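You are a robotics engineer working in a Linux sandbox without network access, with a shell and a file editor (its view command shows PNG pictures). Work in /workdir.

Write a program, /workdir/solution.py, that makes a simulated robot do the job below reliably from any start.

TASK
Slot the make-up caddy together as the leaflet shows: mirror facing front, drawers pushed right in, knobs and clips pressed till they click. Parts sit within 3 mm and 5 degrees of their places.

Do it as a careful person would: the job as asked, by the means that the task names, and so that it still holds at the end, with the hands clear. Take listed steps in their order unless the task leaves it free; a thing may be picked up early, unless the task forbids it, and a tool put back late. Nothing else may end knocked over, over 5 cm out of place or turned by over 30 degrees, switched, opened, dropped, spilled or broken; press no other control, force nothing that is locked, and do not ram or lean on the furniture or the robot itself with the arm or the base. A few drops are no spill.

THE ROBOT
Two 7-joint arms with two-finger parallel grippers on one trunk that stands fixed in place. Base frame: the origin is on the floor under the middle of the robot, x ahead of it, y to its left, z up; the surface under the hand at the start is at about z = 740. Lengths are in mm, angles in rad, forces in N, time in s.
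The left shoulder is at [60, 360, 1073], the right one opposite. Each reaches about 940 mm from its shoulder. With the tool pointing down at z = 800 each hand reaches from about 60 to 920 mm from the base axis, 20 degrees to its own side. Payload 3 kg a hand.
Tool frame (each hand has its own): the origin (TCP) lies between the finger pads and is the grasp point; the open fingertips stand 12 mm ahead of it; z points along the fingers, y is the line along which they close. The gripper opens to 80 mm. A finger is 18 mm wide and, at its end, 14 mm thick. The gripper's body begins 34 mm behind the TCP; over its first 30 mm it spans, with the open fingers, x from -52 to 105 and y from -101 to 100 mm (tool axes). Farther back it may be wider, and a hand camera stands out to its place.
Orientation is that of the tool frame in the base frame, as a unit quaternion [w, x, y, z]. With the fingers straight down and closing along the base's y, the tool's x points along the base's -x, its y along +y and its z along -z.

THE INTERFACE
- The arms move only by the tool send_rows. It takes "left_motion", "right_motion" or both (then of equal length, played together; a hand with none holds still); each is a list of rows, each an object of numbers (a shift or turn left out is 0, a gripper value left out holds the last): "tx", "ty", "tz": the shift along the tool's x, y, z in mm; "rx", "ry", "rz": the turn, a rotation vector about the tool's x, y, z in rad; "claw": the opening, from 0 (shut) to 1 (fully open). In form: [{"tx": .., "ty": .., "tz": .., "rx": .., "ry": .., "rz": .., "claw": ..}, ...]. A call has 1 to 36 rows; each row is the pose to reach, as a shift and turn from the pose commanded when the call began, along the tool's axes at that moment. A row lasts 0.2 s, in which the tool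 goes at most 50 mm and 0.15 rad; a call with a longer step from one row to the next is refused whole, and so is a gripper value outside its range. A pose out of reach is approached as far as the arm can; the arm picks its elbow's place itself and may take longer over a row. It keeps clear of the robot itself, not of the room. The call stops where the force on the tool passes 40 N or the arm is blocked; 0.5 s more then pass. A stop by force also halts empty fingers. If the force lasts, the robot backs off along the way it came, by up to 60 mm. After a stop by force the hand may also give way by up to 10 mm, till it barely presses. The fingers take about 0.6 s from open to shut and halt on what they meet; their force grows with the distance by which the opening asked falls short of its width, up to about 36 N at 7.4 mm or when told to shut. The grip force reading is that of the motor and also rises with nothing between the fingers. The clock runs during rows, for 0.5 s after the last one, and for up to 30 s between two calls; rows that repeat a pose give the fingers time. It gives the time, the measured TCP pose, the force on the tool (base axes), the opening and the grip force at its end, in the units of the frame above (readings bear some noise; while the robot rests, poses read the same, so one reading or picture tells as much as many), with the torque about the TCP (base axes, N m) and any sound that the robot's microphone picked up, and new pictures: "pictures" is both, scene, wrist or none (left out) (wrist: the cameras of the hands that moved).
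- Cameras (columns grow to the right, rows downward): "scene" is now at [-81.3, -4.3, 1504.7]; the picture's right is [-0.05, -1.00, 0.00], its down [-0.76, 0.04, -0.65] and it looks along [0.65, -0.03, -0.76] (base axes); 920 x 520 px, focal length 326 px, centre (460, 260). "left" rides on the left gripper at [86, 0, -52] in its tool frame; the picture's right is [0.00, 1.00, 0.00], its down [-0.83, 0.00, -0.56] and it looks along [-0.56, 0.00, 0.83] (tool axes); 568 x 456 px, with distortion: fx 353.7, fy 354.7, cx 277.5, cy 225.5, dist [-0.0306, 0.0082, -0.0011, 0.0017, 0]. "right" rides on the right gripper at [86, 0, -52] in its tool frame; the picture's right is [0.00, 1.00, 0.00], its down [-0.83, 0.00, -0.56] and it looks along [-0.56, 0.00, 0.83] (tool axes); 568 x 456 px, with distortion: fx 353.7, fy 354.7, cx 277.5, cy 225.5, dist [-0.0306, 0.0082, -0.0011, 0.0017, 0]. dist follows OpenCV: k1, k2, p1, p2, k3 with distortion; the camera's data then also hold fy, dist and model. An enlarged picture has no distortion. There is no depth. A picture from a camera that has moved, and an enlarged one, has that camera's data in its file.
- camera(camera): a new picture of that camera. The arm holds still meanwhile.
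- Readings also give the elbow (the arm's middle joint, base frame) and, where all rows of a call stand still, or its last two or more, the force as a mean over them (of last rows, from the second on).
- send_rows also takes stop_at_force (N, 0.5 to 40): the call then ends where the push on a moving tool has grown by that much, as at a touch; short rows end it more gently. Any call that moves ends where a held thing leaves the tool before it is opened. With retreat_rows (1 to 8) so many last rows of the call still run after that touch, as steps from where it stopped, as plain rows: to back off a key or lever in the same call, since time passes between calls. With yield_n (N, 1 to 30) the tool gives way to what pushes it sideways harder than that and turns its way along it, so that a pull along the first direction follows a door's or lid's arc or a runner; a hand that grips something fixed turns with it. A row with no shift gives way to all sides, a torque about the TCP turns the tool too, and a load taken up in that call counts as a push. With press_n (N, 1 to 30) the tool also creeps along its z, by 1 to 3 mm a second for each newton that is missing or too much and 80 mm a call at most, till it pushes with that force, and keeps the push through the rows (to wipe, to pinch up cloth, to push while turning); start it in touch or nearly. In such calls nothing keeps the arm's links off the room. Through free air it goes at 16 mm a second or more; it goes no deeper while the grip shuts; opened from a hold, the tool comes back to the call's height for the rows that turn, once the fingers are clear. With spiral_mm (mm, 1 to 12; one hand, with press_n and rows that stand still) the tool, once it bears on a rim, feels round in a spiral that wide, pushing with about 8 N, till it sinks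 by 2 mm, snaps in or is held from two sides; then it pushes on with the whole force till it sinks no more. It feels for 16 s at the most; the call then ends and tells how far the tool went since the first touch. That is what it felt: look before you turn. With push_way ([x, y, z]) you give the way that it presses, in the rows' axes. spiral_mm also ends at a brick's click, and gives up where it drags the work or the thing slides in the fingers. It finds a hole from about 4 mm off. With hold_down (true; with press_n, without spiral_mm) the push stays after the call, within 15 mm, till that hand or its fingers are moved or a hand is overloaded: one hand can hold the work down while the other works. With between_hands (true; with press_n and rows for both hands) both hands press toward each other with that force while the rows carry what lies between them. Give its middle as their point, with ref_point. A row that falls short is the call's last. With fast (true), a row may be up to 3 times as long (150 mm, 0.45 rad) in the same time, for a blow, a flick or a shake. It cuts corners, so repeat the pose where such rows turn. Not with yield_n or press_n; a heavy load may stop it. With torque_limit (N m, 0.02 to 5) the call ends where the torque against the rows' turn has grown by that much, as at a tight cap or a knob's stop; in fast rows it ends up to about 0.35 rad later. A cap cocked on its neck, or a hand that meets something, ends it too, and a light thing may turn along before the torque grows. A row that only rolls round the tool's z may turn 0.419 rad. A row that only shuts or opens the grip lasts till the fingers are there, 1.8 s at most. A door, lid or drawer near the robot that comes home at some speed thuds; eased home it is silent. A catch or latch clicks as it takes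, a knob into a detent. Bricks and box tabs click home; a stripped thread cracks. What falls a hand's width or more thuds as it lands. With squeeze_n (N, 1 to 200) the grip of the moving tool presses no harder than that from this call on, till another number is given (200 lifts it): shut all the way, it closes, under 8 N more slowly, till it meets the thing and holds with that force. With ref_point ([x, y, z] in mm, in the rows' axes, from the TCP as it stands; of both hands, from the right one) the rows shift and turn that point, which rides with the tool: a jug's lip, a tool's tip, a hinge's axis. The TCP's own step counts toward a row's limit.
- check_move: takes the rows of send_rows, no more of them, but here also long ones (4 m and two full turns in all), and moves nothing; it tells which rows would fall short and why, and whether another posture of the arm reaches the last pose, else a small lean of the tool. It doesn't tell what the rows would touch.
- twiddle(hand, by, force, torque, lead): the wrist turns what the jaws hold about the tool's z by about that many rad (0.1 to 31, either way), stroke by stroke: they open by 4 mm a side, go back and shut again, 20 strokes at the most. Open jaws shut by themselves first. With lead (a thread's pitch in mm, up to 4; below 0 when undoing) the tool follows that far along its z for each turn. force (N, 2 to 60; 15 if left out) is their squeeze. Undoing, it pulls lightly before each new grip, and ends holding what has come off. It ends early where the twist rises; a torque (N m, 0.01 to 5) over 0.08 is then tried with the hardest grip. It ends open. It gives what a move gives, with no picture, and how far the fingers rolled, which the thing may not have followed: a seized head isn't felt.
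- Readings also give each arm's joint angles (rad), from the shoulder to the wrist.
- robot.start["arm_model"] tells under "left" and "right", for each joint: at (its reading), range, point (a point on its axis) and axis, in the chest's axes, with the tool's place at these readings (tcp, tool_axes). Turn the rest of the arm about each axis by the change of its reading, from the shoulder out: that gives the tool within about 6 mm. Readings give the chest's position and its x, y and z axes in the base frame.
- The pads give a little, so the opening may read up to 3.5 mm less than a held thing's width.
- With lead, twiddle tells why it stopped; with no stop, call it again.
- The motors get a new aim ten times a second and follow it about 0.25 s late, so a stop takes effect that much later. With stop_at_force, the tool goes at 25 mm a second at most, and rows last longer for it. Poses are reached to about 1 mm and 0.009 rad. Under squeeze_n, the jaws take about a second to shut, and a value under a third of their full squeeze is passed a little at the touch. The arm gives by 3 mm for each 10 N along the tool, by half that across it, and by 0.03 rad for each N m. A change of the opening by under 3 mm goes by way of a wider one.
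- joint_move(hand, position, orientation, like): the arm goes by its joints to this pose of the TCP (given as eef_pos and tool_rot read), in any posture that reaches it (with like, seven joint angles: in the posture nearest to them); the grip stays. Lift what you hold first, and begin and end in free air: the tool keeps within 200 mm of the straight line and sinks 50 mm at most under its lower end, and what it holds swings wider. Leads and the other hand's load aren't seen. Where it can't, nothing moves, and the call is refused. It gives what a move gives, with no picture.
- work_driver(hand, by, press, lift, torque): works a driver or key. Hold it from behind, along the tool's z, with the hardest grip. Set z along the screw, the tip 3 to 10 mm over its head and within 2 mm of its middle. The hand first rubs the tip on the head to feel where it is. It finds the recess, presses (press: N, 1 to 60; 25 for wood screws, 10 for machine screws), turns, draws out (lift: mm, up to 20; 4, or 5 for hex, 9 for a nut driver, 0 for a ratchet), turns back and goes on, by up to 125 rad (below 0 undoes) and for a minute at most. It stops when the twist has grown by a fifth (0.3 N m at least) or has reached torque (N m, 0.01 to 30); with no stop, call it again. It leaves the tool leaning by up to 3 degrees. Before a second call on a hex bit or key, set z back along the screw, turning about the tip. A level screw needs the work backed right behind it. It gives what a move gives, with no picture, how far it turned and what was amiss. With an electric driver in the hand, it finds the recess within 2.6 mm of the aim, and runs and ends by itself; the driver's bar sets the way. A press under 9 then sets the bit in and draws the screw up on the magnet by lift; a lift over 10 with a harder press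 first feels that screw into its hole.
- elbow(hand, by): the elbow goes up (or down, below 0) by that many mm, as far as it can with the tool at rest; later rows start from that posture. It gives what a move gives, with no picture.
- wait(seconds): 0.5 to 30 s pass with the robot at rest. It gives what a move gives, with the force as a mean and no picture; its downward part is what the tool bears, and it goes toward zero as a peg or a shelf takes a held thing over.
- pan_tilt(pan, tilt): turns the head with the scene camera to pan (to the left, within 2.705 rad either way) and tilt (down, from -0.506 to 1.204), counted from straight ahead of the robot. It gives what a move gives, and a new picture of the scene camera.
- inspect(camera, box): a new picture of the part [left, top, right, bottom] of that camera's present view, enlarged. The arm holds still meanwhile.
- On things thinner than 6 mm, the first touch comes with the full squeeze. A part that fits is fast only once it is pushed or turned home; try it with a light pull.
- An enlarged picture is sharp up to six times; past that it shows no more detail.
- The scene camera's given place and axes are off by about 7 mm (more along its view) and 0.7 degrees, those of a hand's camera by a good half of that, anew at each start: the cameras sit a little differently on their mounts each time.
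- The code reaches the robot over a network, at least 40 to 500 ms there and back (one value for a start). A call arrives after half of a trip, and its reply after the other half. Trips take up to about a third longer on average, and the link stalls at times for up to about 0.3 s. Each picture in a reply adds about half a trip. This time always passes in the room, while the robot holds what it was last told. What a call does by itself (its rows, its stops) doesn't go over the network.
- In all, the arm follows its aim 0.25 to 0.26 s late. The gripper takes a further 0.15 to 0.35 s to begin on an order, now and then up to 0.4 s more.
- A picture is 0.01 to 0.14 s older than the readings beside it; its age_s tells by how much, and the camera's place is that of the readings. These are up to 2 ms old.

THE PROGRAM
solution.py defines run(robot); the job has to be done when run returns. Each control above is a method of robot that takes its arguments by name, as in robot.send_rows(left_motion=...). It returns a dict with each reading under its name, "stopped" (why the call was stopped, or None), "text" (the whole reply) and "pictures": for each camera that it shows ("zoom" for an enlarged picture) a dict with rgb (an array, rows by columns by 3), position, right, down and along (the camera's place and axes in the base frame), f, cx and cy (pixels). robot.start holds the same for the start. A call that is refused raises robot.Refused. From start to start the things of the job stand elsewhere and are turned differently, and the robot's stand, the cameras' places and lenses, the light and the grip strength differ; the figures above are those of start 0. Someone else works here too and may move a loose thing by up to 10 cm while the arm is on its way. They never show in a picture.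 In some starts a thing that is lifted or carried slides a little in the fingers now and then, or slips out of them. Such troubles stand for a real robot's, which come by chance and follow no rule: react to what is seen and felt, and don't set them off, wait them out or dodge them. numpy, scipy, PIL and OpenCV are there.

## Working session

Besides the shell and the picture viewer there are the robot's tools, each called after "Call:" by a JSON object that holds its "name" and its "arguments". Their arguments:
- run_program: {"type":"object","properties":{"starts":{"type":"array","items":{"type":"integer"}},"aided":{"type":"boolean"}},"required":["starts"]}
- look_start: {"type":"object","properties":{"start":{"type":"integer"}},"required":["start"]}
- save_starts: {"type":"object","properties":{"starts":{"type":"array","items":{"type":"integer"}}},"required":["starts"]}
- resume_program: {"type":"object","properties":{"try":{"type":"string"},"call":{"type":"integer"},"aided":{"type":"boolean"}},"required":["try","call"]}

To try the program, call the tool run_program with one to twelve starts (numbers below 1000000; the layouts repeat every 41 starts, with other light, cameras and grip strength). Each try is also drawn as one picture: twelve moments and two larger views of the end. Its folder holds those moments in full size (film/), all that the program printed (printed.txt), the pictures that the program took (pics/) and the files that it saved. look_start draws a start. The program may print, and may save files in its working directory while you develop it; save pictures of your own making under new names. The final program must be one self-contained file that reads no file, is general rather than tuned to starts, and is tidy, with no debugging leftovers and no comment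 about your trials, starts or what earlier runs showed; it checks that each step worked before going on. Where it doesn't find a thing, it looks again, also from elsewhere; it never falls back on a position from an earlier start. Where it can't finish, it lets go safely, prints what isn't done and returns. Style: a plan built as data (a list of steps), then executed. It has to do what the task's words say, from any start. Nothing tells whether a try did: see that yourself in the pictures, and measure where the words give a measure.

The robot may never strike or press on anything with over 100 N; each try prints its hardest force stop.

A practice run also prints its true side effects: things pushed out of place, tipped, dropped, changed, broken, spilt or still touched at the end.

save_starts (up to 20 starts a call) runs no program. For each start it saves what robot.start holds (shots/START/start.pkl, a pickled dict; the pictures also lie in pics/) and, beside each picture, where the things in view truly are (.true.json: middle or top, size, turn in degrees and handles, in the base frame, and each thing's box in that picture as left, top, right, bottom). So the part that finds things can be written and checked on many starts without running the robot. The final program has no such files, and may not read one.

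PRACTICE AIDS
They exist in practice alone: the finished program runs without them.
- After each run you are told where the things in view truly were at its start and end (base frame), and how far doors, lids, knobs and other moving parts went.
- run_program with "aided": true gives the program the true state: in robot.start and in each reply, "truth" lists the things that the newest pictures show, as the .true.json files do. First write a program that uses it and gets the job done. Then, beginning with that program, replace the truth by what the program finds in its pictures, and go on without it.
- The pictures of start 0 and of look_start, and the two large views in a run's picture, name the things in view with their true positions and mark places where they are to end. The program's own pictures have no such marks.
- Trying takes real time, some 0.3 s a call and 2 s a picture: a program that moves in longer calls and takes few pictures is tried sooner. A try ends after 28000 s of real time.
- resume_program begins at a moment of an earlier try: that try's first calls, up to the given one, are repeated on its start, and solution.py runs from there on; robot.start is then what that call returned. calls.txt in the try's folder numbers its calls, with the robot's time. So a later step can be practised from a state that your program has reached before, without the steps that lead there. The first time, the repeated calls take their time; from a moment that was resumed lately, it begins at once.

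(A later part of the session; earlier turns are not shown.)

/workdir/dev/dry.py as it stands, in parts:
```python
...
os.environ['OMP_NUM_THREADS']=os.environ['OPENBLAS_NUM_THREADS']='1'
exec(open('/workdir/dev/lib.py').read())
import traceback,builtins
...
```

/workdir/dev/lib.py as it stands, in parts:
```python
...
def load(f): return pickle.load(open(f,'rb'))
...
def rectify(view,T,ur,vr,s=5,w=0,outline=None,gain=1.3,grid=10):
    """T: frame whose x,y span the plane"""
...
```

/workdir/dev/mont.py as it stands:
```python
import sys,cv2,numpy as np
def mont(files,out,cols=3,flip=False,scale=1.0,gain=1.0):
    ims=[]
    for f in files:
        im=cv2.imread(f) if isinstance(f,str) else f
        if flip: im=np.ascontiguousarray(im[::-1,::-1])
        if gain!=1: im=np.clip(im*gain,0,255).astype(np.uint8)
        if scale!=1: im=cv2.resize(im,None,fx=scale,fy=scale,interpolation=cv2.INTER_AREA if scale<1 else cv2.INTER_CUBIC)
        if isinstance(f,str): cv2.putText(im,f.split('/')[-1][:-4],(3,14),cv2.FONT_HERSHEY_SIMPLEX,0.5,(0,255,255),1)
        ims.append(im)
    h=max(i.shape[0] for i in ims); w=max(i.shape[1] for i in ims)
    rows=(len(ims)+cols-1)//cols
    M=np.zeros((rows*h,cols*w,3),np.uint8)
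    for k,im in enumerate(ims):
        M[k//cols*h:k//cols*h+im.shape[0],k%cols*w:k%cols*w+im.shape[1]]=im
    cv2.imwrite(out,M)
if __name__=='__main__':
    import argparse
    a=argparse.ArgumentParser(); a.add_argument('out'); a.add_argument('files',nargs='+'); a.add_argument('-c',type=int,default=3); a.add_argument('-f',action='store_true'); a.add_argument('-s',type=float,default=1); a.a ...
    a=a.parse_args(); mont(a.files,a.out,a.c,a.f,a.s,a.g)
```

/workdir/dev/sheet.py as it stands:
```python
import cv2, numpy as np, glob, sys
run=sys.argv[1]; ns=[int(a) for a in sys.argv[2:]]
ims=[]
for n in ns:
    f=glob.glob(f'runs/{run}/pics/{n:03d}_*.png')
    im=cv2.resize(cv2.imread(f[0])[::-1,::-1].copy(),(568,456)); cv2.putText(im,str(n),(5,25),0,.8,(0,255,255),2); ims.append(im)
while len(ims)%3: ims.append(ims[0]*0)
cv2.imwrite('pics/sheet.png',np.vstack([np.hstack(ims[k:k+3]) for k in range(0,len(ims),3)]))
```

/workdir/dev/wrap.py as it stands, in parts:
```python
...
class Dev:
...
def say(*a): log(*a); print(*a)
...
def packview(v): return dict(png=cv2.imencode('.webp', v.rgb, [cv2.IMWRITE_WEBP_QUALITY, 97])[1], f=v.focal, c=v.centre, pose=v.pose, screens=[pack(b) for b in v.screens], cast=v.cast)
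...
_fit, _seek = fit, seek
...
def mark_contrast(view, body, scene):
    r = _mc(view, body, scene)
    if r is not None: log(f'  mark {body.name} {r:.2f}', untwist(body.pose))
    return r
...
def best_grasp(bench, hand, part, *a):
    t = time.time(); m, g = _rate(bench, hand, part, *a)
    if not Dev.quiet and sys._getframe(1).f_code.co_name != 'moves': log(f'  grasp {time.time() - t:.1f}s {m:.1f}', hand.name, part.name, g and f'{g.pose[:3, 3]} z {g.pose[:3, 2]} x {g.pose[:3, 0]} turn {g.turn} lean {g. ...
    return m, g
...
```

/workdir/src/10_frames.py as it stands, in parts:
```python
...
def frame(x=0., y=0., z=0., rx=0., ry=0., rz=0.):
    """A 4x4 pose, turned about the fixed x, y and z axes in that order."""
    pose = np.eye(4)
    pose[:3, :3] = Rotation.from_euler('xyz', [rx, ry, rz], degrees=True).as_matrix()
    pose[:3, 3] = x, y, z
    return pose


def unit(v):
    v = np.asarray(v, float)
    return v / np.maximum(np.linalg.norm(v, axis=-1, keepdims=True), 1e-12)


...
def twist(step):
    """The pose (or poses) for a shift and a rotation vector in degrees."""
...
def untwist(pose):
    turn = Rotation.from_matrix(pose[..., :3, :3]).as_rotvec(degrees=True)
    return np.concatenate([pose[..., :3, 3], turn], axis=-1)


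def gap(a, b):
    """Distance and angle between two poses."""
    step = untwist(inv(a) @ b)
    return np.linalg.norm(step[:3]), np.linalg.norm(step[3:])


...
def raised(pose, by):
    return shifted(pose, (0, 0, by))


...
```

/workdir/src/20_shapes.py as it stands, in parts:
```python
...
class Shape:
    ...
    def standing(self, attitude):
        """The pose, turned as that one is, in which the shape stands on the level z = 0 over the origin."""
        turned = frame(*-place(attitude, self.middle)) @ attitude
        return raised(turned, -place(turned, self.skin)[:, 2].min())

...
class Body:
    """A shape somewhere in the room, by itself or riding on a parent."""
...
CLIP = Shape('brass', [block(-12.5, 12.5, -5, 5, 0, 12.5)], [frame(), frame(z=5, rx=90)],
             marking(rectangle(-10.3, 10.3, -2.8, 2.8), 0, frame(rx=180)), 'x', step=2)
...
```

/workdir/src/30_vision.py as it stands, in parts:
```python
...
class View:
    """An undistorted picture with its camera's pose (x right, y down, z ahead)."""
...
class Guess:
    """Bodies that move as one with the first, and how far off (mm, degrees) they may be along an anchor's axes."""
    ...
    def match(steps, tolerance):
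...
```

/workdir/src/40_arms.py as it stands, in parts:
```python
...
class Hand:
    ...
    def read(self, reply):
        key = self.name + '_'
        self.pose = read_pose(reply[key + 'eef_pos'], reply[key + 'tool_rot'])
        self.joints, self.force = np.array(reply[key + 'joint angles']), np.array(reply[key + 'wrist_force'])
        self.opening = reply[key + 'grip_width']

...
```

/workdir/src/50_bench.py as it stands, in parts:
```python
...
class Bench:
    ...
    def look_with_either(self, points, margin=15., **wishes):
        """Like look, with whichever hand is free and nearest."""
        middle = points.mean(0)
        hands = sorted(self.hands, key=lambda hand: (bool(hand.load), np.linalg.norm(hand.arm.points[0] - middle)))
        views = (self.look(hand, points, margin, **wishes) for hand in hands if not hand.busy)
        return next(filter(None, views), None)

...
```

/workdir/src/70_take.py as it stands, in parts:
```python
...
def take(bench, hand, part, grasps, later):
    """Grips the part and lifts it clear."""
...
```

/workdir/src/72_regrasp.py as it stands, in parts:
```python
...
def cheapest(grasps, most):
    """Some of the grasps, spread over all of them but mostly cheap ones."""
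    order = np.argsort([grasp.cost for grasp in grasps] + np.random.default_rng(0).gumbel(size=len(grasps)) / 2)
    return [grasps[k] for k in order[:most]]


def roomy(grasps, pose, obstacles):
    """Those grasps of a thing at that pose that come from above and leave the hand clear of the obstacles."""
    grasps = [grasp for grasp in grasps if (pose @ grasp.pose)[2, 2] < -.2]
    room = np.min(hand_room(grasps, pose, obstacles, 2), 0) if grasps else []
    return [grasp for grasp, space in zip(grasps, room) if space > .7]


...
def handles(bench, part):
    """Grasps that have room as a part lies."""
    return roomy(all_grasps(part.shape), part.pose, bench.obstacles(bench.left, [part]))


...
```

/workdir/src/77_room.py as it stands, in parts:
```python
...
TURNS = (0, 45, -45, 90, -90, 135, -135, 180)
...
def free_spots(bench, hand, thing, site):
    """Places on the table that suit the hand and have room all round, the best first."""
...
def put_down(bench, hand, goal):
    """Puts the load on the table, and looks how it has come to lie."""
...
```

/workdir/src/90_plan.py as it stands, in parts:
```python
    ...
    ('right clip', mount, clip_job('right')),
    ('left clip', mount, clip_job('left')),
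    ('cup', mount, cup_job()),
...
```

```bash
cd /workdir; cat dev/lib.py | head -60; python dev/sheet.py 028_start24 998 1001 1002 1015 1016 1026 1030 1033 1034
```

```text
import glob,sys,pickle,time,json
import numpy as np,cv2
sys.path.insert(0,'/workdir/dev')
from mont import mont
for _f in sorted(glob.glob('/workdir/src/[0-9]*.py')):
    exec(compile(open(_f).read(),_f,'exec'))
def load(f): return pickle.load(open(f,'rb'))
def overlay(view,bodies,scene,scale=2,flip=True,gain=1.2):
    im=cv2.resize(np.clip(view.rgb[...,::-1]*gain,0,255).astype(np.uint8),None,fx=scale,fy=scale,interpolation=cv2.INTER_CUBIC)
    P,D=view.edges_of(bodies,scene)
    if len(P):
        px,d,n=view.across(P,D); off,cl=view.nearest_edge(px,n,1.5)
        ok=(cl>.3)&(abs(off)<2*np.hypot(.4,.15*view.focal/d))
        for p,o in zip(px,ok):
            cv2.circle(im,tuple(np.int32(((p+.5)*scale-.5)*16)),int(8*scale),(0,255,0) if o else (0,0,255),-1,cv2.LINE_AA,4)
    return np.ascontiguousarray(im[::-1,::-1]) if flip and view.pose[2,1]>0 else im
def oldview(f,h,cal=True):
    import meas
    d=load('/workdir/runs/'+f+'.pkl'); p=meas.L0(f,h) if cal else d['pic']
    T=aim(p['position'],p['along'],p['down']); v=View(p,T); v.state=d['state']; v.extra=d['extra']; return v
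def toolpose(st,h):
    T=np.eye(4); q=st[h+'_tool_rot']; T[:3,:3]=Rotation.from_quat([*q[1:],q[0]]).as_matrix(); T[:3,3]=st[h+'_eef_pos']; return T
np.set_printoptions(precision=2,suppress=True,linewidth=170)
def rectify(view,T,ur,vr,s=5,w=0,outline=None,gain=1.3,grid=10):
    """T: frame whose x,y span the plane"""
    u=np.arange(ur[0],ur[1],1/s); v=np.arange(vr[1],vr[0],-1/s)
    U,V=np.meshgrid(u,v); px=view.project(place(T,np.stack([U,V,U*0+w],-1)))[0].astype('f')
    im=np.clip(cv2.remap(np.ascontiguousarray(view.rgb[...,::-1]),px,None,cv2.INTER_CUBIC)*gain,0,255).astype(np.uint8)
    ov=im.copy()
    if grid:
        for a in np.arange(np.ceil(ur[0]/grid)*grid,ur[1],grid):
            c=int(round((a-ur[0])*s)); cv2.line(ov,(c,0),(c,im.shape[0]),(255,255,0),1); cv2.putText(im,f'{a:g}',(c+1,10),0,0.35,(0,255,255),1)
        for a in np.arange(np.ceil(vr[0]/grid)*grid,vr[1],grid):
            c=int(round((vr[1]-a)*s)); cv2.line(ov,(0,c),(im.shape[1],c),(255,255,0),1); cv2.putText(im,f'{a:g}',(0,c-1),0,0.35,(0,255,255),1)
        im=cv2.addWeighted(im,.85,ov,.15,0)
    for loop in outline or []:
        p=np.c_[(loop[:,0]-ur[0])*s,(vr[1]-loop[:,1])*s]
        cv2.polylines(im,[np.int32(p*16)],True,(0,255,0),1,cv2.LINE_AA,4)
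    return im
```

View /workdir/pics/sheet.png

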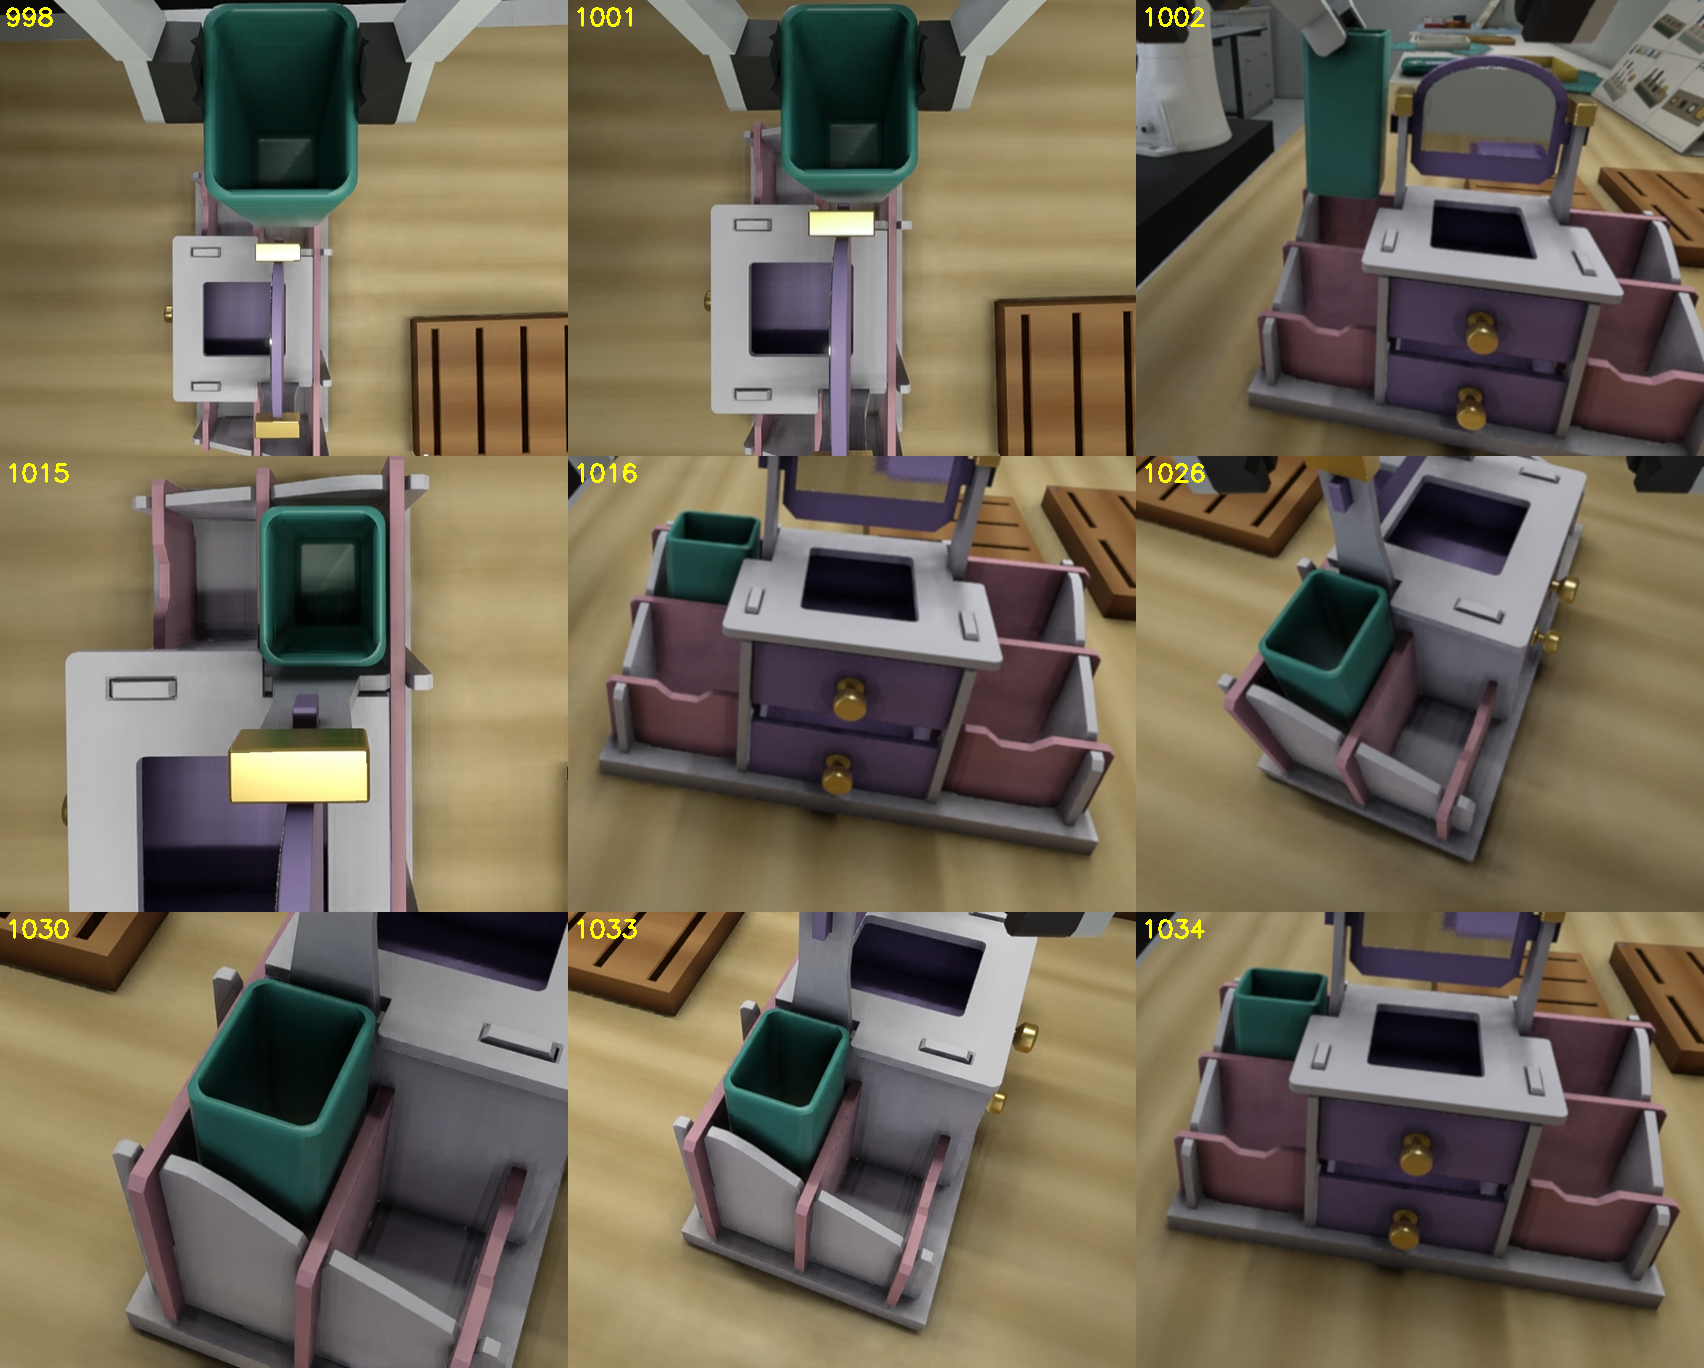

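```bash
cd /workdir; cat > dev/t20.py <<'E'
"""collect clip views with fitted pose -> dev/clipset.pkl"""
exec(open('/workdir/dev/lib.py').read())
import re
out=[]
for lg in sorted(glob.glob('/workdir/runs/0[12]*/log.txt')):
    d=lg[:-8]; step=None; L=open(lg).read().split('\n')
    for i,l in enumerate(L):
        m=re.match(r'== step (\d+)',l)
        if m: step=int(m.group(1))
        m=re.match(r'  (f\d+) .*seek (\w+ clip) views 3 r 27 q ([\d.]+) \[(.*)\]',l)
        if m and float(m.group(3))>.45:
            k=load(f'{d}/{m.group(1)}.pkl'); pose=twist(np.array(m.group(4).split(),float))
            out.append(dict(run=d.split('/')[-1],tag=m.group(1),step=step,pose=pose,views=k['views']))
print(len(out), sum(o['step']==0 for o in out))
pickle.dump(out,open('/workdir/dev/clipset.pkl','wb'))
E
python dev/t20.py
cat > dev/t21.py <<'E'
exec(open('/workdir/dev/lib.py').read())
S=load('/workdir/dev/clipset.pkl')
def mk(v): return View(dict(rgb=cv2.imdecode(v['png'],1),f=v['f'],cx=v['c'][0],cy=v['c'][1]),v['pose'],(),v['cast'])
items=[]
for n,o in enumerate(S):
    for j,v in enumerate(o['views']):
        V=mk(v)
        for w,pose in enumerate((o['pose'],o['pose']@CLIP.flip)):
            b=Body('c',CLIP,pose); c=mark_contrast(V,b,[b])
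            if c is not None:
                im=rectify(V,pose,(-15,15),(-7.5,7.5),s=4,grid=0,gain=1.3)
                items.append(dict(n=n,j=j,w=w,c=c,im=im,step=o['step'],up=(pose[:3,:3]@[0,0,-1])[2],cos=unit(V.pose[:3,3]-pose[:3,3])@pose[:3,:3]@[0,0,-1]))
pickle.dump(items,open('/workdir/dev/clipitems.pkl','wb'))
print(len(items))
order=sorted(range(len(items)),key=lambda k:-items[k]['c'])[:210]
ims=[]
for k in order:
    it=items[k]; im=np.vstack([np.zeros((14,120,3),np.uint8),it['im']]); cv2.putText(im,f"{k} {it['c']:.2f} s{it['step']}",(1,11),0,.4,(255,255,255),1); ims.append(im)
cv2.imwrite('/workdir/pics/sheet.png',np.vstack([np.hstack(ims[k:k+14]) for k in range(0,210,14)]))
E
python dev/t21.py
```

```text
87 58
261
```

View /workdir/pics/sheet.png

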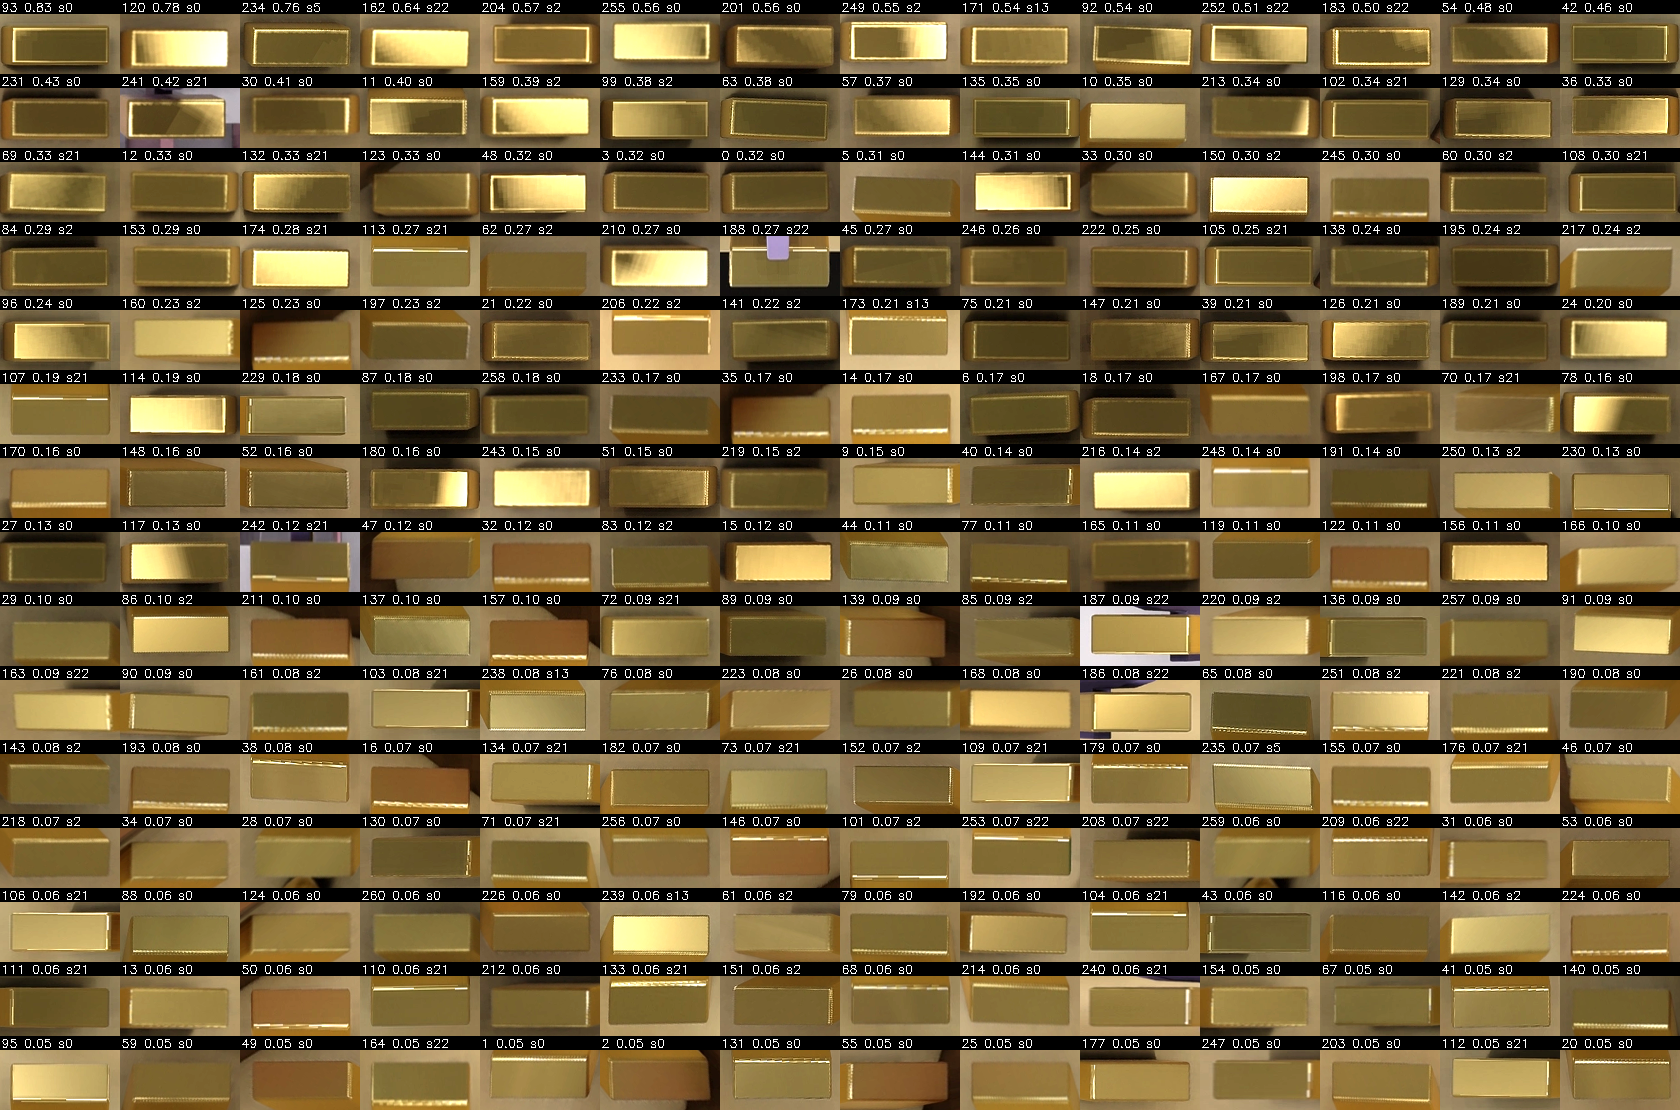

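```bash
cd /workdir; cat dev/build.py; cat dev/h_wall.py | head -20; cat > dev/h_clip.py <<'E'
def HOOK(bench):
    out = []
    thing = bench['left clip']
    def shots(label):
        thing_pose = thing.pose
        for k in range(3):
            views = []
            for heads, slope in (((-150, -120), 56), ((-60, -30), 40), ((0, 30), 75), ((60, 90), 56), ((150, 180), 40), ((-90, 90), 85))[k::3]:
                v = bench.look_with_either(thing.points, 25, headings=heads, slopes=(slope,), distances=(245,))
                if v: views.append(v)
            if views:
                _fit([Guess([thing], (1, 1, .3, .3, .3, 1))], views, bench.scene)
                out.append(dict(label=label, pose=thing.pose, views=[packview(v) for v in views]))
        pickle.dump(out, open('clipshots.pkl', 'wb'))
    bench.orient = lambda body, views=(): setattr(body, 'pose', min([body.pose, body.pose @ body.shape.flip], key=lambda p: gap(p, Dev.want)[1]))
    for rx in (90, 180):
        done = False
        for hand in bench.hands:
            for spot, turn, sign in itertools.product(free_spots(bench, hand, thing, bench['base'].pose), TURNS, (1, -1)):
                goal = spot @ frame(rz=turn) @ thing.shape.standing(frame(rx=rx * sign))
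                grasps = cheapest(roomy(handles(bench, thing), goal, bench.surroundings[:1]), 40)
                Dev.quiet += 1; ok = best_grasp(bench, hand, thing, grasps, [raised(goal, 40), goal])[0] > -9; Dev.quiet -= 1
                if ok:
                    Dev.want = goal
                    take(bench, hand, thing, grasps, [raised(goal, 40), goal]); put_down(bench, hand, goal); done = True; break
            if done: break
        say('turned', rx, done, untwist(thing.pose))
        shots(rx)
E
python dev/build.py --stop 1 --hook dev/h_clip.py
```

```text
import glob,sys,argparse,zlib,base64,pickle
a=argparse.ArgumentParser(); a.add_argument('--final',action='store_true'); a.add_argument('--resume'); a.add_argument('--stop',type=int); a.add_argument('--hook'); a.add_argument('--first',type=int); a.add_argument('--set',default=''); a=a.parse_args()
s=''.join(open(f).read() for f in sorted(glob.glob('/workdir/src/[0-9]*.py')))
if not a.final:
    s+=open('/workdir/dev/wrap.py').read()
    if a.resume:
        r,k=a.resume.split(':'); raw=open(glob.glob(f'/workdir/runs/{r}*/state{int(k):02d}.pkl')[0],'rb').read()
        s+=f'RESUME = {base64.b64encode(zlib.compress(raw))!r}\n'; s+=f'FIRST = {a.first or int(k)}\n'; print('resume at call',pickle.loads(raw)['calls'])
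    s+=a.set+'\n'
    if a.stop: s+=f'STOP = {a.stop}\n'
    if a.hook: s+=open(f'/workdir/dev/{a.hook}').read()+'\nHOOK = hook\n'
compile(s,'solution.py','exec'); open('/workdir/solution.py','w').write(s); print(s.count('\n'),'lines')
def hook(bench):
    Dev.dev = 0
    h = bench.right; job = bench.jobs['upper drawer']; part = bench['upper drawer']
    for x in bench.hands: x.line(raised(x.pose, max(TABLE_LEVEL + 330 - x.pose[2, 3], 1))); bench.park(x)
    take(bench, h, part, job.grasps, job.path(bench['base'].pose))
    goal = raised(bench['base'].pose @ job.pose(job.approach[0]) @ inv(part.local), 30)
    try: bench.travel(h, goal)
    finally: log(h.reply['text']); h.load = NoneTraceback (most recent call last):
  File "/workdir/dev/build.py", line 11, in <module>
    if a.hook: s+=open(f'/workdir/dev/{a.hook}').read()+'\nHOOK = hook\n'
                  ~~~~^^^^^^^^^^^^^^^^^^^^^^^^^^
FileNotFoundError: [Errno 2] No such file or directory: '/workdir/dev/dev/h_clip.py'
```

Call:
{"name": "run_program", "arguments": {"starts": [26,3,8,12], "aided": true}}

```text
start 26: the program ran to its end; ended at 1755 s after 975 calls; force stops 0; side effects: none; picture: runs/029_start26/film.png
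truly, at the start (base frame, mm): caddy base middle [516.0, -21.0, 746.0], turned -153.0 degrees; sloping side wall middle [578.0, 238.0, 792.0], turned -90.0 degrees; left post wall middle [578.0, 152.0, 830.0], turned -90.0 degrees; sloping side wall middle [578.0, 196.0, 792.0], turned -90.0 degrees; right post wall middle [578.0, 115.0, 830.0], turned -90.0 degrees; pocket front middle [701.0, 240.0, 772.0], turned 90.0 degrees; pocket divider middle [746.0, 240.0, 782.0], turned 90.0 degrees; pocket front middle [701.0, 144.0, 772.0], turned -90.0 degrees; pocket divider middle [746.0, 144.0, 782.0], turned -90.0 degrees; arched mirror middle [790.0, 192.0, 783.0], turned -90.0 degrees; long back board middle [793.0, -75.0, 788.0], turned -90.0 degrees; drawer shelf middle [726.0, -290.0, 758.0], turned -90.0 degrees; window board middle [724.0, -427.0, 758.0], turned -90.0 degrees; small drawer middle [593.0, -310.0, 759.0], turned -90.0 degrees; small drawer middle [597.0, -437.0, 759.0], turned -92.0 degrees; brush cup middle [427.0, 288.0, 790.0], turned 81.0 degrees
truly, at the end (base frame, mm): caddy base middle [490.0, -55.0, 746.0], turned 0.0 degrees; sloping side wall middle [377.0, -55.0, 790.0], turned 0.0 degrees; left post wall middle [444.0, -55.0, 828.0], turned 0.0 degrees; sloping side wall middle [604.0, -55.0, 790.0], turned 0.0 degrees; right post wall middle [536.0, -55.0, 828.0], turned 0.0 degrees; pocket front middle [403.0, -101.0, 770.0], turned 180.0 degrees; pocket divider middle [403.0, -55.0, 780.0], turned 180.0 degrees; pocket front middle [578.0, -101.0, 770.0], turned 0.0 degrees; pocket divider middle [578.0, -55.0, 780.0], turned 0.0 degrees; arched mirror middle [490.0, -36.0, 901.0], turned 0.0 degrees; long back board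 middle [490.0, -8.0, 794.0], turned 180.0 degrees; window board middle [490.0, -63.0, 843.0], turned 0.0 degrees; small drawer middle [490.0, -62.0, 771.0], turned 0.0 degrees; small drawer middle [491.0, -61.0, 820.0], turned 0.0 degrees; brush cup middle [409.0, -32.0, 802.0], turned -1.0 degrees; drawer knob middle [491.0, -116.0, 820.0], turned 180.0 degrees
right post wall: 0.4 mm and 0.1 degrees from its place
left post wall: 0.9 mm and 0.2 degrees from its place
right side wall: 0.3 mm and 0.2 degrees from its place
left side wall: 0.6 mm and 0.2 degrees from its place
back board: 0.3 mm and 0.3 degrees from its place
right pocket front: 0.7 mm and 0.7 degrees from its place
left pocket front: 0.2 mm and 0.2 degrees from its place
right divider: 0.6 mm and 0.3 degrees from its place
left divider: 1.3 mm and 0.3 degrees from its place
shelf: 1.1 mm and 0.4 degrees from its place
window board: 0.9 mm and 0.1 degrees from its place
lower drawer: 1.0 mm and 0.1 degrees from its place
upper drawer: 0.3 mm and 0.4 degrees from its place
lower knob: 0.6 mm and 0.7 degrees from its place
upper knob: 1.6 mm and 0.7 degrees from its place
mirror: 0.9 mm and 0.2 degrees from its place
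right clip: 0.3 mm and 0.8 degrees from its place
left clip: 0.9 mm and 1.5 degrees from its place
cup: 0.2 mm and 0.5 degrees from its place
upper drawer: 1.0 mm and 0.6 degrees from its place
The caddy is assembled.

start 3: the program ran to its end; ended at 2294 s after 1102 calls; force stops 0; side effects: none; picture: runs/029_start3/film.png
truly, at the start (base frame, mm): caddy base middle [437.0, -99.0, 746.0], turned -3.0 degrees; sloping side wall middle [578.0, 138.0, 792.0], turned -90.0 degrees; left post wall middle [578.0, 52.0, 830.0], turned -90.0 degrees; sloping side wall middle [578.0, 96.0, 792.0], turned -90.0 degrees; right post wall middle [578.0, 15.0, 830.0], turned -90.0 degrees; pocket front middle [701.0, 140.0, 772.0], turned 90.0 degrees; pocket divider middle [746.0, 140.0, 782.0], turned 90.0 degrees; pocket front middle [701.0, 44.0, 772.0], turned -90.0 degrees; pocket divider middle [746.0, 44.0, 782.0], turned -90.0 degrees; arched mirror middle [790.0, 92.0, 783.0], turned -90.0 degrees; long back board middle [793.0, -175.0, 788.0], turned -90.0 degrees; drawer shelf middle [726.0, -390.0, 758.0], turned -90.0 degrees; window board middle [724.0, -527.0, 758.0], turned -90.0 degrees; small drawer middle [524.0, -303.0, 759.0], turned -103.0 degrees; small drawer middle [508.0, -445.0, 759.0], turned -125.0 degrees; brush cup middle [546.0, 277.0, 790.0], turned -138.0 degrees
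truly, at the end (base frame, mm): caddy base middle [485.0, -81.0, 746.0], turned 0.0 degrees; sloping side wall middle [372.0, -80.0, 790.0], turned -1.0 degrees; left post wall middle [440.0, -81.0, 828.0], turned 0.0 degrees; sloping side wall middle [599.0, -81.0, 790.0], turned 0.0 degrees; right post wall middle [531.0, -81.0, 828.0], turned 0.0 degrees; pocket front middle [397.0, -126.0, 770.0], turned 179.0 degrees; pocket divider middle [398.0, -80.0, 780.0], turned 179.0 degrees; pocket front middle [573.0, -127.0, 770.0], turned 0.0 degrees; pocket divider middle [573.0, -81.0, 780.0], turned 0.0 degrees; arched mirror middle [486.0, -61.0, 901.0], turned 0.0 degrees; long back board middle [486.0, -34.0, 794.0], turned 0.0 degrees; window board middle [486.0, -88.0, 843.0], turned 0.0 degrees; small drawer middle [486.0, -87.0, 820.0], turned 0.0 degrees; small drawer middle [485.0, -87.0, 771.0], turned 0.0 degrees; brush cup middle [405.0, -57.0, 802.0], turned -1.0 degrees; drawer knob middle [485.0, -143.0, 771.0], turned 180.0 degrees
right post wall: 0.5 mm and 0.2 degrees from its place
clear the site: there is no room to grip the lower knob.
left post wall: 0.7 mm and 0.1 degrees from its place
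right side wall: 0.4 mm and 0.2 degrees from its place
left side wall: the left side wall slipped out of the fingers.
left side wall: 0.5 mm and 0.3 degrees from its place
back board: 0.7 mm and 0.4 degrees from its place
right pocket front: 0.2 mm and 0.7 degrees from its place
left pocket front: 0.2 mm and 0.1 degrees from its place
right divider: 1.0 mm and 0.2 degrees from its place
left divider: 0.4 mm and 0.1 degrees from its place
shelf: 1.7 mm and 0.1 degrees from its place
window board: 0.4 mm and 0.1 degrees from its place
lower drawer: there is no room to grip the lower drawer.
lower drawer: 1.1 mm and 0.2 degrees from its place
upper drawer: 0.8 mm and 1.3 degrees from its place
lower knob: 0.5 mm and 0.4 degrees from its place
upper knob: 1.0 mm and 0.2 degrees from its place
mirror: 0.6 mm and 0.1 degrees from its place
right clip: 0.8 mm and 1.0 degrees from its place
left clip: 1.2 mm and 1.8 degrees from its place
cup: 1.1 mm and 1.3 degrees from its place
The caddy is assembled.

start 8: the program ran to its end; ended at 1818 s after 922 calls; force stops 0; side effects: none; picture: runs/029_start8/film.png
truly, at the start (base frame, mm): caddy base middle [487.0, -68.0, 746.0], turned -123.0 degrees; sloping side wall middle [578.0, 238.0, 792.0], turned -90.0 degrees; left post wall middle [578.0, 152.0, 830.0], turned -90.0 degrees; sloping side wall middle [578.0, 196.0, 792.0], turned -90.0 degrees; right post wall middle [578.0, 115.0, 830.0], turned -90.0 degrees; pocket front middle [701.0, 240.0, 772.0], turned 90.0 degrees; pocket divider middle [746.0, 240.0, 782.0], turned 90.0 degrees; pocket front middle [701.0, 144.0, 772.0], turned -90.0 degrees; pocket divider middle [746.0, 144.0, 782.0], turned -90.0 degrees; arched mirror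 middle [790.0, 192.0, 783.0], turned -90.0 degrees; long back board middle [793.0, -75.0, 788.0], turned -90.0 degrees; drawer shelf middle [730.0, -302.0, 754.0], turned -94.0 degrees; window board middle [728.0, -430.0, 758.0], turned -87.0 degrees; small drawer middle [530.0, -279.0, 759.0], turned -93.0 degrees; small drawer middle [502.0, -420.0, 759.0], turned -60.0 degrees; brush cup middle [547.0, 300.0, 790.0], turned -162.0 degrees
truly, at the end (base frame, mm): caddy base middle [487.0, -57.0, 746.0], turned -1.0 degrees; sloping side wall middle [374.0, -55.0, 790.0], turned -1.0 degrees; left post wall middle [441.0, -56.0, 828.0], turned -1.0 degrees; sloping side wall middle [601.0, -58.0, 790.0], turned -1.0 degrees; right post wall middle [533.0, -57.0, 828.0], turned -1.0 degrees; pocket front middle [399.0, -101.0, 770.0], turned 179.0 degrees; pocket divider middle [400.0, -55.0, 780.0], turned 179.0 degrees; pocket front middle [574.0, -104.0, 770.0], turned -1.0 degrees; pocket divider middle [575.0, -58.0, 780.0], turned -1.0 degrees; arched mirror middle [488.0, -37.0, 901.0], turned -1.0 degrees; long back board middle [488.0, -10.0, 794.0], turned 179.0 degrees; window board middle [487.0, -64.0, 843.0], turned -1.0 degrees; small drawer middle [488.0, -63.0, 771.0], turned -1.0 degrees; small drawer middle [487.0, -62.0, 820.0], turned -1.0 degrees; brush cup middle [407.0, -31.0, 802.0], turned -1.0 degrees; drawer knob middle [486.0, -118.0, 820.0], turned 179.0 degrees
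right post wall: 0.3 mm and 0.1 degrees from its place
left post wall: 1.1 mm and 0.2 degrees from its place
right side wall: 0.9 mm and 0.2 degrees from its place
left side wall: 0.3 mm and 0.2 degrees from its place
back board: 0.7 mm and 0.1 degrees from its place
right pocket front: 0.7 mm and 0.8 degrees from its place
left pocket front: 0.6 mm and 0.5 degrees from its place
right divider: 0.5 mm and 0.2 degrees from its place
left divider: 1.2 mm and 0.3 degrees from its place
shelf: 0.4 mm and 0.1 degrees from its place
window board: 0.7 mm and 0.2 degrees from its place
lower drawer: 0.9 mm and 0.3 degrees from its place
upper drawer: 0.8 mm and 1.5 degrees from its place
lower knob: 0.9 mm and 0.6 degrees from its place
upper knob: 0.8 mm and 0.6 degrees from its place
mirror: 1.2 mm and 0.3 degrees from its place
right clip: 0.6 mm and 1.0 degrees from its place
left clip: 0.5 mm and 1.2 degrees from its place
cup: 0.6 mm and 1.5 degrees from its place
The caddy is assembled.

start 12: the program ran to its end; ended at 1844 s after 1038 calls; force stops 0; side effects: none; picture: runs/029_start12/film.png
truly, at the start (base frame, mm): caddy base middle [477.0, -44.0, 746.0], turned -38.0 degrees; sloping side wall middle [578.0, 238.0, 792.0], turned -90.0 degrees; left post wall middle [578.0, 152.0, 830.0], turned -90.0 degrees; sloping side wall middle [578.0, 196.0, 792.0], turned -90.0 degrees; right post wall middle [578.0, 115.0, 830.0], turned -90.0 degrees; pocket front middle [701.0, 240.0, 772.0], turned 90.0 degrees; pocket divider middle [746.0, 240.0, 782.0], turned 90.0 degrees; pocket front middle [701.0, 144.0, 772.0], turned -90.0 degrees; pocket divider middle [746.0, 144.0, 782.0], turned -90.0 degrees; arched mirror middle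 [790.0, 192.0, 783.0], turned -90.0 degrees; long back board middle [793.0, -75.0, 788.0], turned -90.0 degrees; drawer shelf middle [726.0, -290.0, 758.0], turned -90.0 degrees; window board middle [724.0, -427.0, 758.0], turned -90.0 degrees; small drawer middle [596.0, -262.0, 759.0], turned -56.0 degrees; small drawer middle [529.0, -463.0, 759.0], turned -70.0 degrees; brush cup middle [681.0, 346.0, 790.0], turned 104.0 degrees
truly, at the end (base frame, mm): caddy base middle [489.0, -53.0, 746.0], turned 0.0 degrees; sloping side wall middle [375.0, -54.0, 790.0], turned 0.0 degrees; left post wall middle [443.0, -54.0, 828.0], turned 0.0 degrees; sloping side wall middle [602.0, -53.0, 790.0], turned 0.0 degrees; right post wall middle [535.0, -53.0, 828.0], turned 0.0 degrees; pocket front middle [401.0, -100.0, 770.0], turned -180.0 degrees; pocket divider middle [401.0, -54.0, 780.0], turned -180.0 degrees; pocket front middle [576.0, -99.0, 770.0], turned 0.0 degrees; pocket divider middle [576.0, -53.0, 780.0], turned 0.0 degrees; arched mirror middle [489.0, -34.0, 901.0], turned 0.0 degrees; long back board middle [489.0, -6.0, 794.0], turned 0.0 degrees; window board middle [489.0, -61.0, 843.0], turned 1.0 degrees; small drawer middle [488.0, -60.0, 771.0], turned 0.0 degrees; small drawer middle [489.0, -59.0, 820.0], turned 0.0 degrees; brush cup middle [408.0, -30.0, 802.0], turned -180.0 degrees; drawer knob middle [489.0, -115.0, 820.0], turned -180.0 degrees
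right post wall: 0.6 mm and 0.3 degrees from its place
left post wall: 0.4 mm and 0.1 degrees from its place
right side wall: 0.5 mm and 0.2 degrees from its place
left side wall: 0.3 mm and 0.2 degrees from its place
back board: 0.6 mm and 0.3 degrees from its place
right pocket front: 0.7 mm and 0.9 degrees from its place
left pocket front: 0.2 mm and 0.4 degrees from its place
right divider: 0.3 mm and 0.2 degrees from its place
left divider: 0.6 mm and 0.2 degrees from its place
shelf: 1.1 mm and 0.2 degrees from its place
window board: 0.4 mm and 0.2 degrees from its place
lower drawer: 0.8 mm and 0.4 degrees from its place
upper drawer: 1.3 mm and 1.3 degrees from its place
lower knob: 0.9 mm and 0.1 degrees from its place
upper knob: 1.2 mm and 1.4 degrees from its place
mirror: 1.2 mm and 0.5 degrees from its place
right clip: 0.9 mm and 0.7 degrees from its place
left clip: 0.4 mm and 1.4 degrees from its place
cup: 0.6 mm and 0.5 degrees from its place
upper drawer: 1.4 mm and 0.5 degrees from its place
The caddy is assembled.
```

```bash
cd /workdir; sed -i 's/^def HOOK(/def hook(/' dev/h_clip.py; python dev/build.py --stop 1 --hook h_clip.py && tail -5 solution.py
```

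```text
2917 lines
            if done: break
        say('turned', rx, done, untwist(thing.pose))
        shots(rx)

HOOK = hook
```

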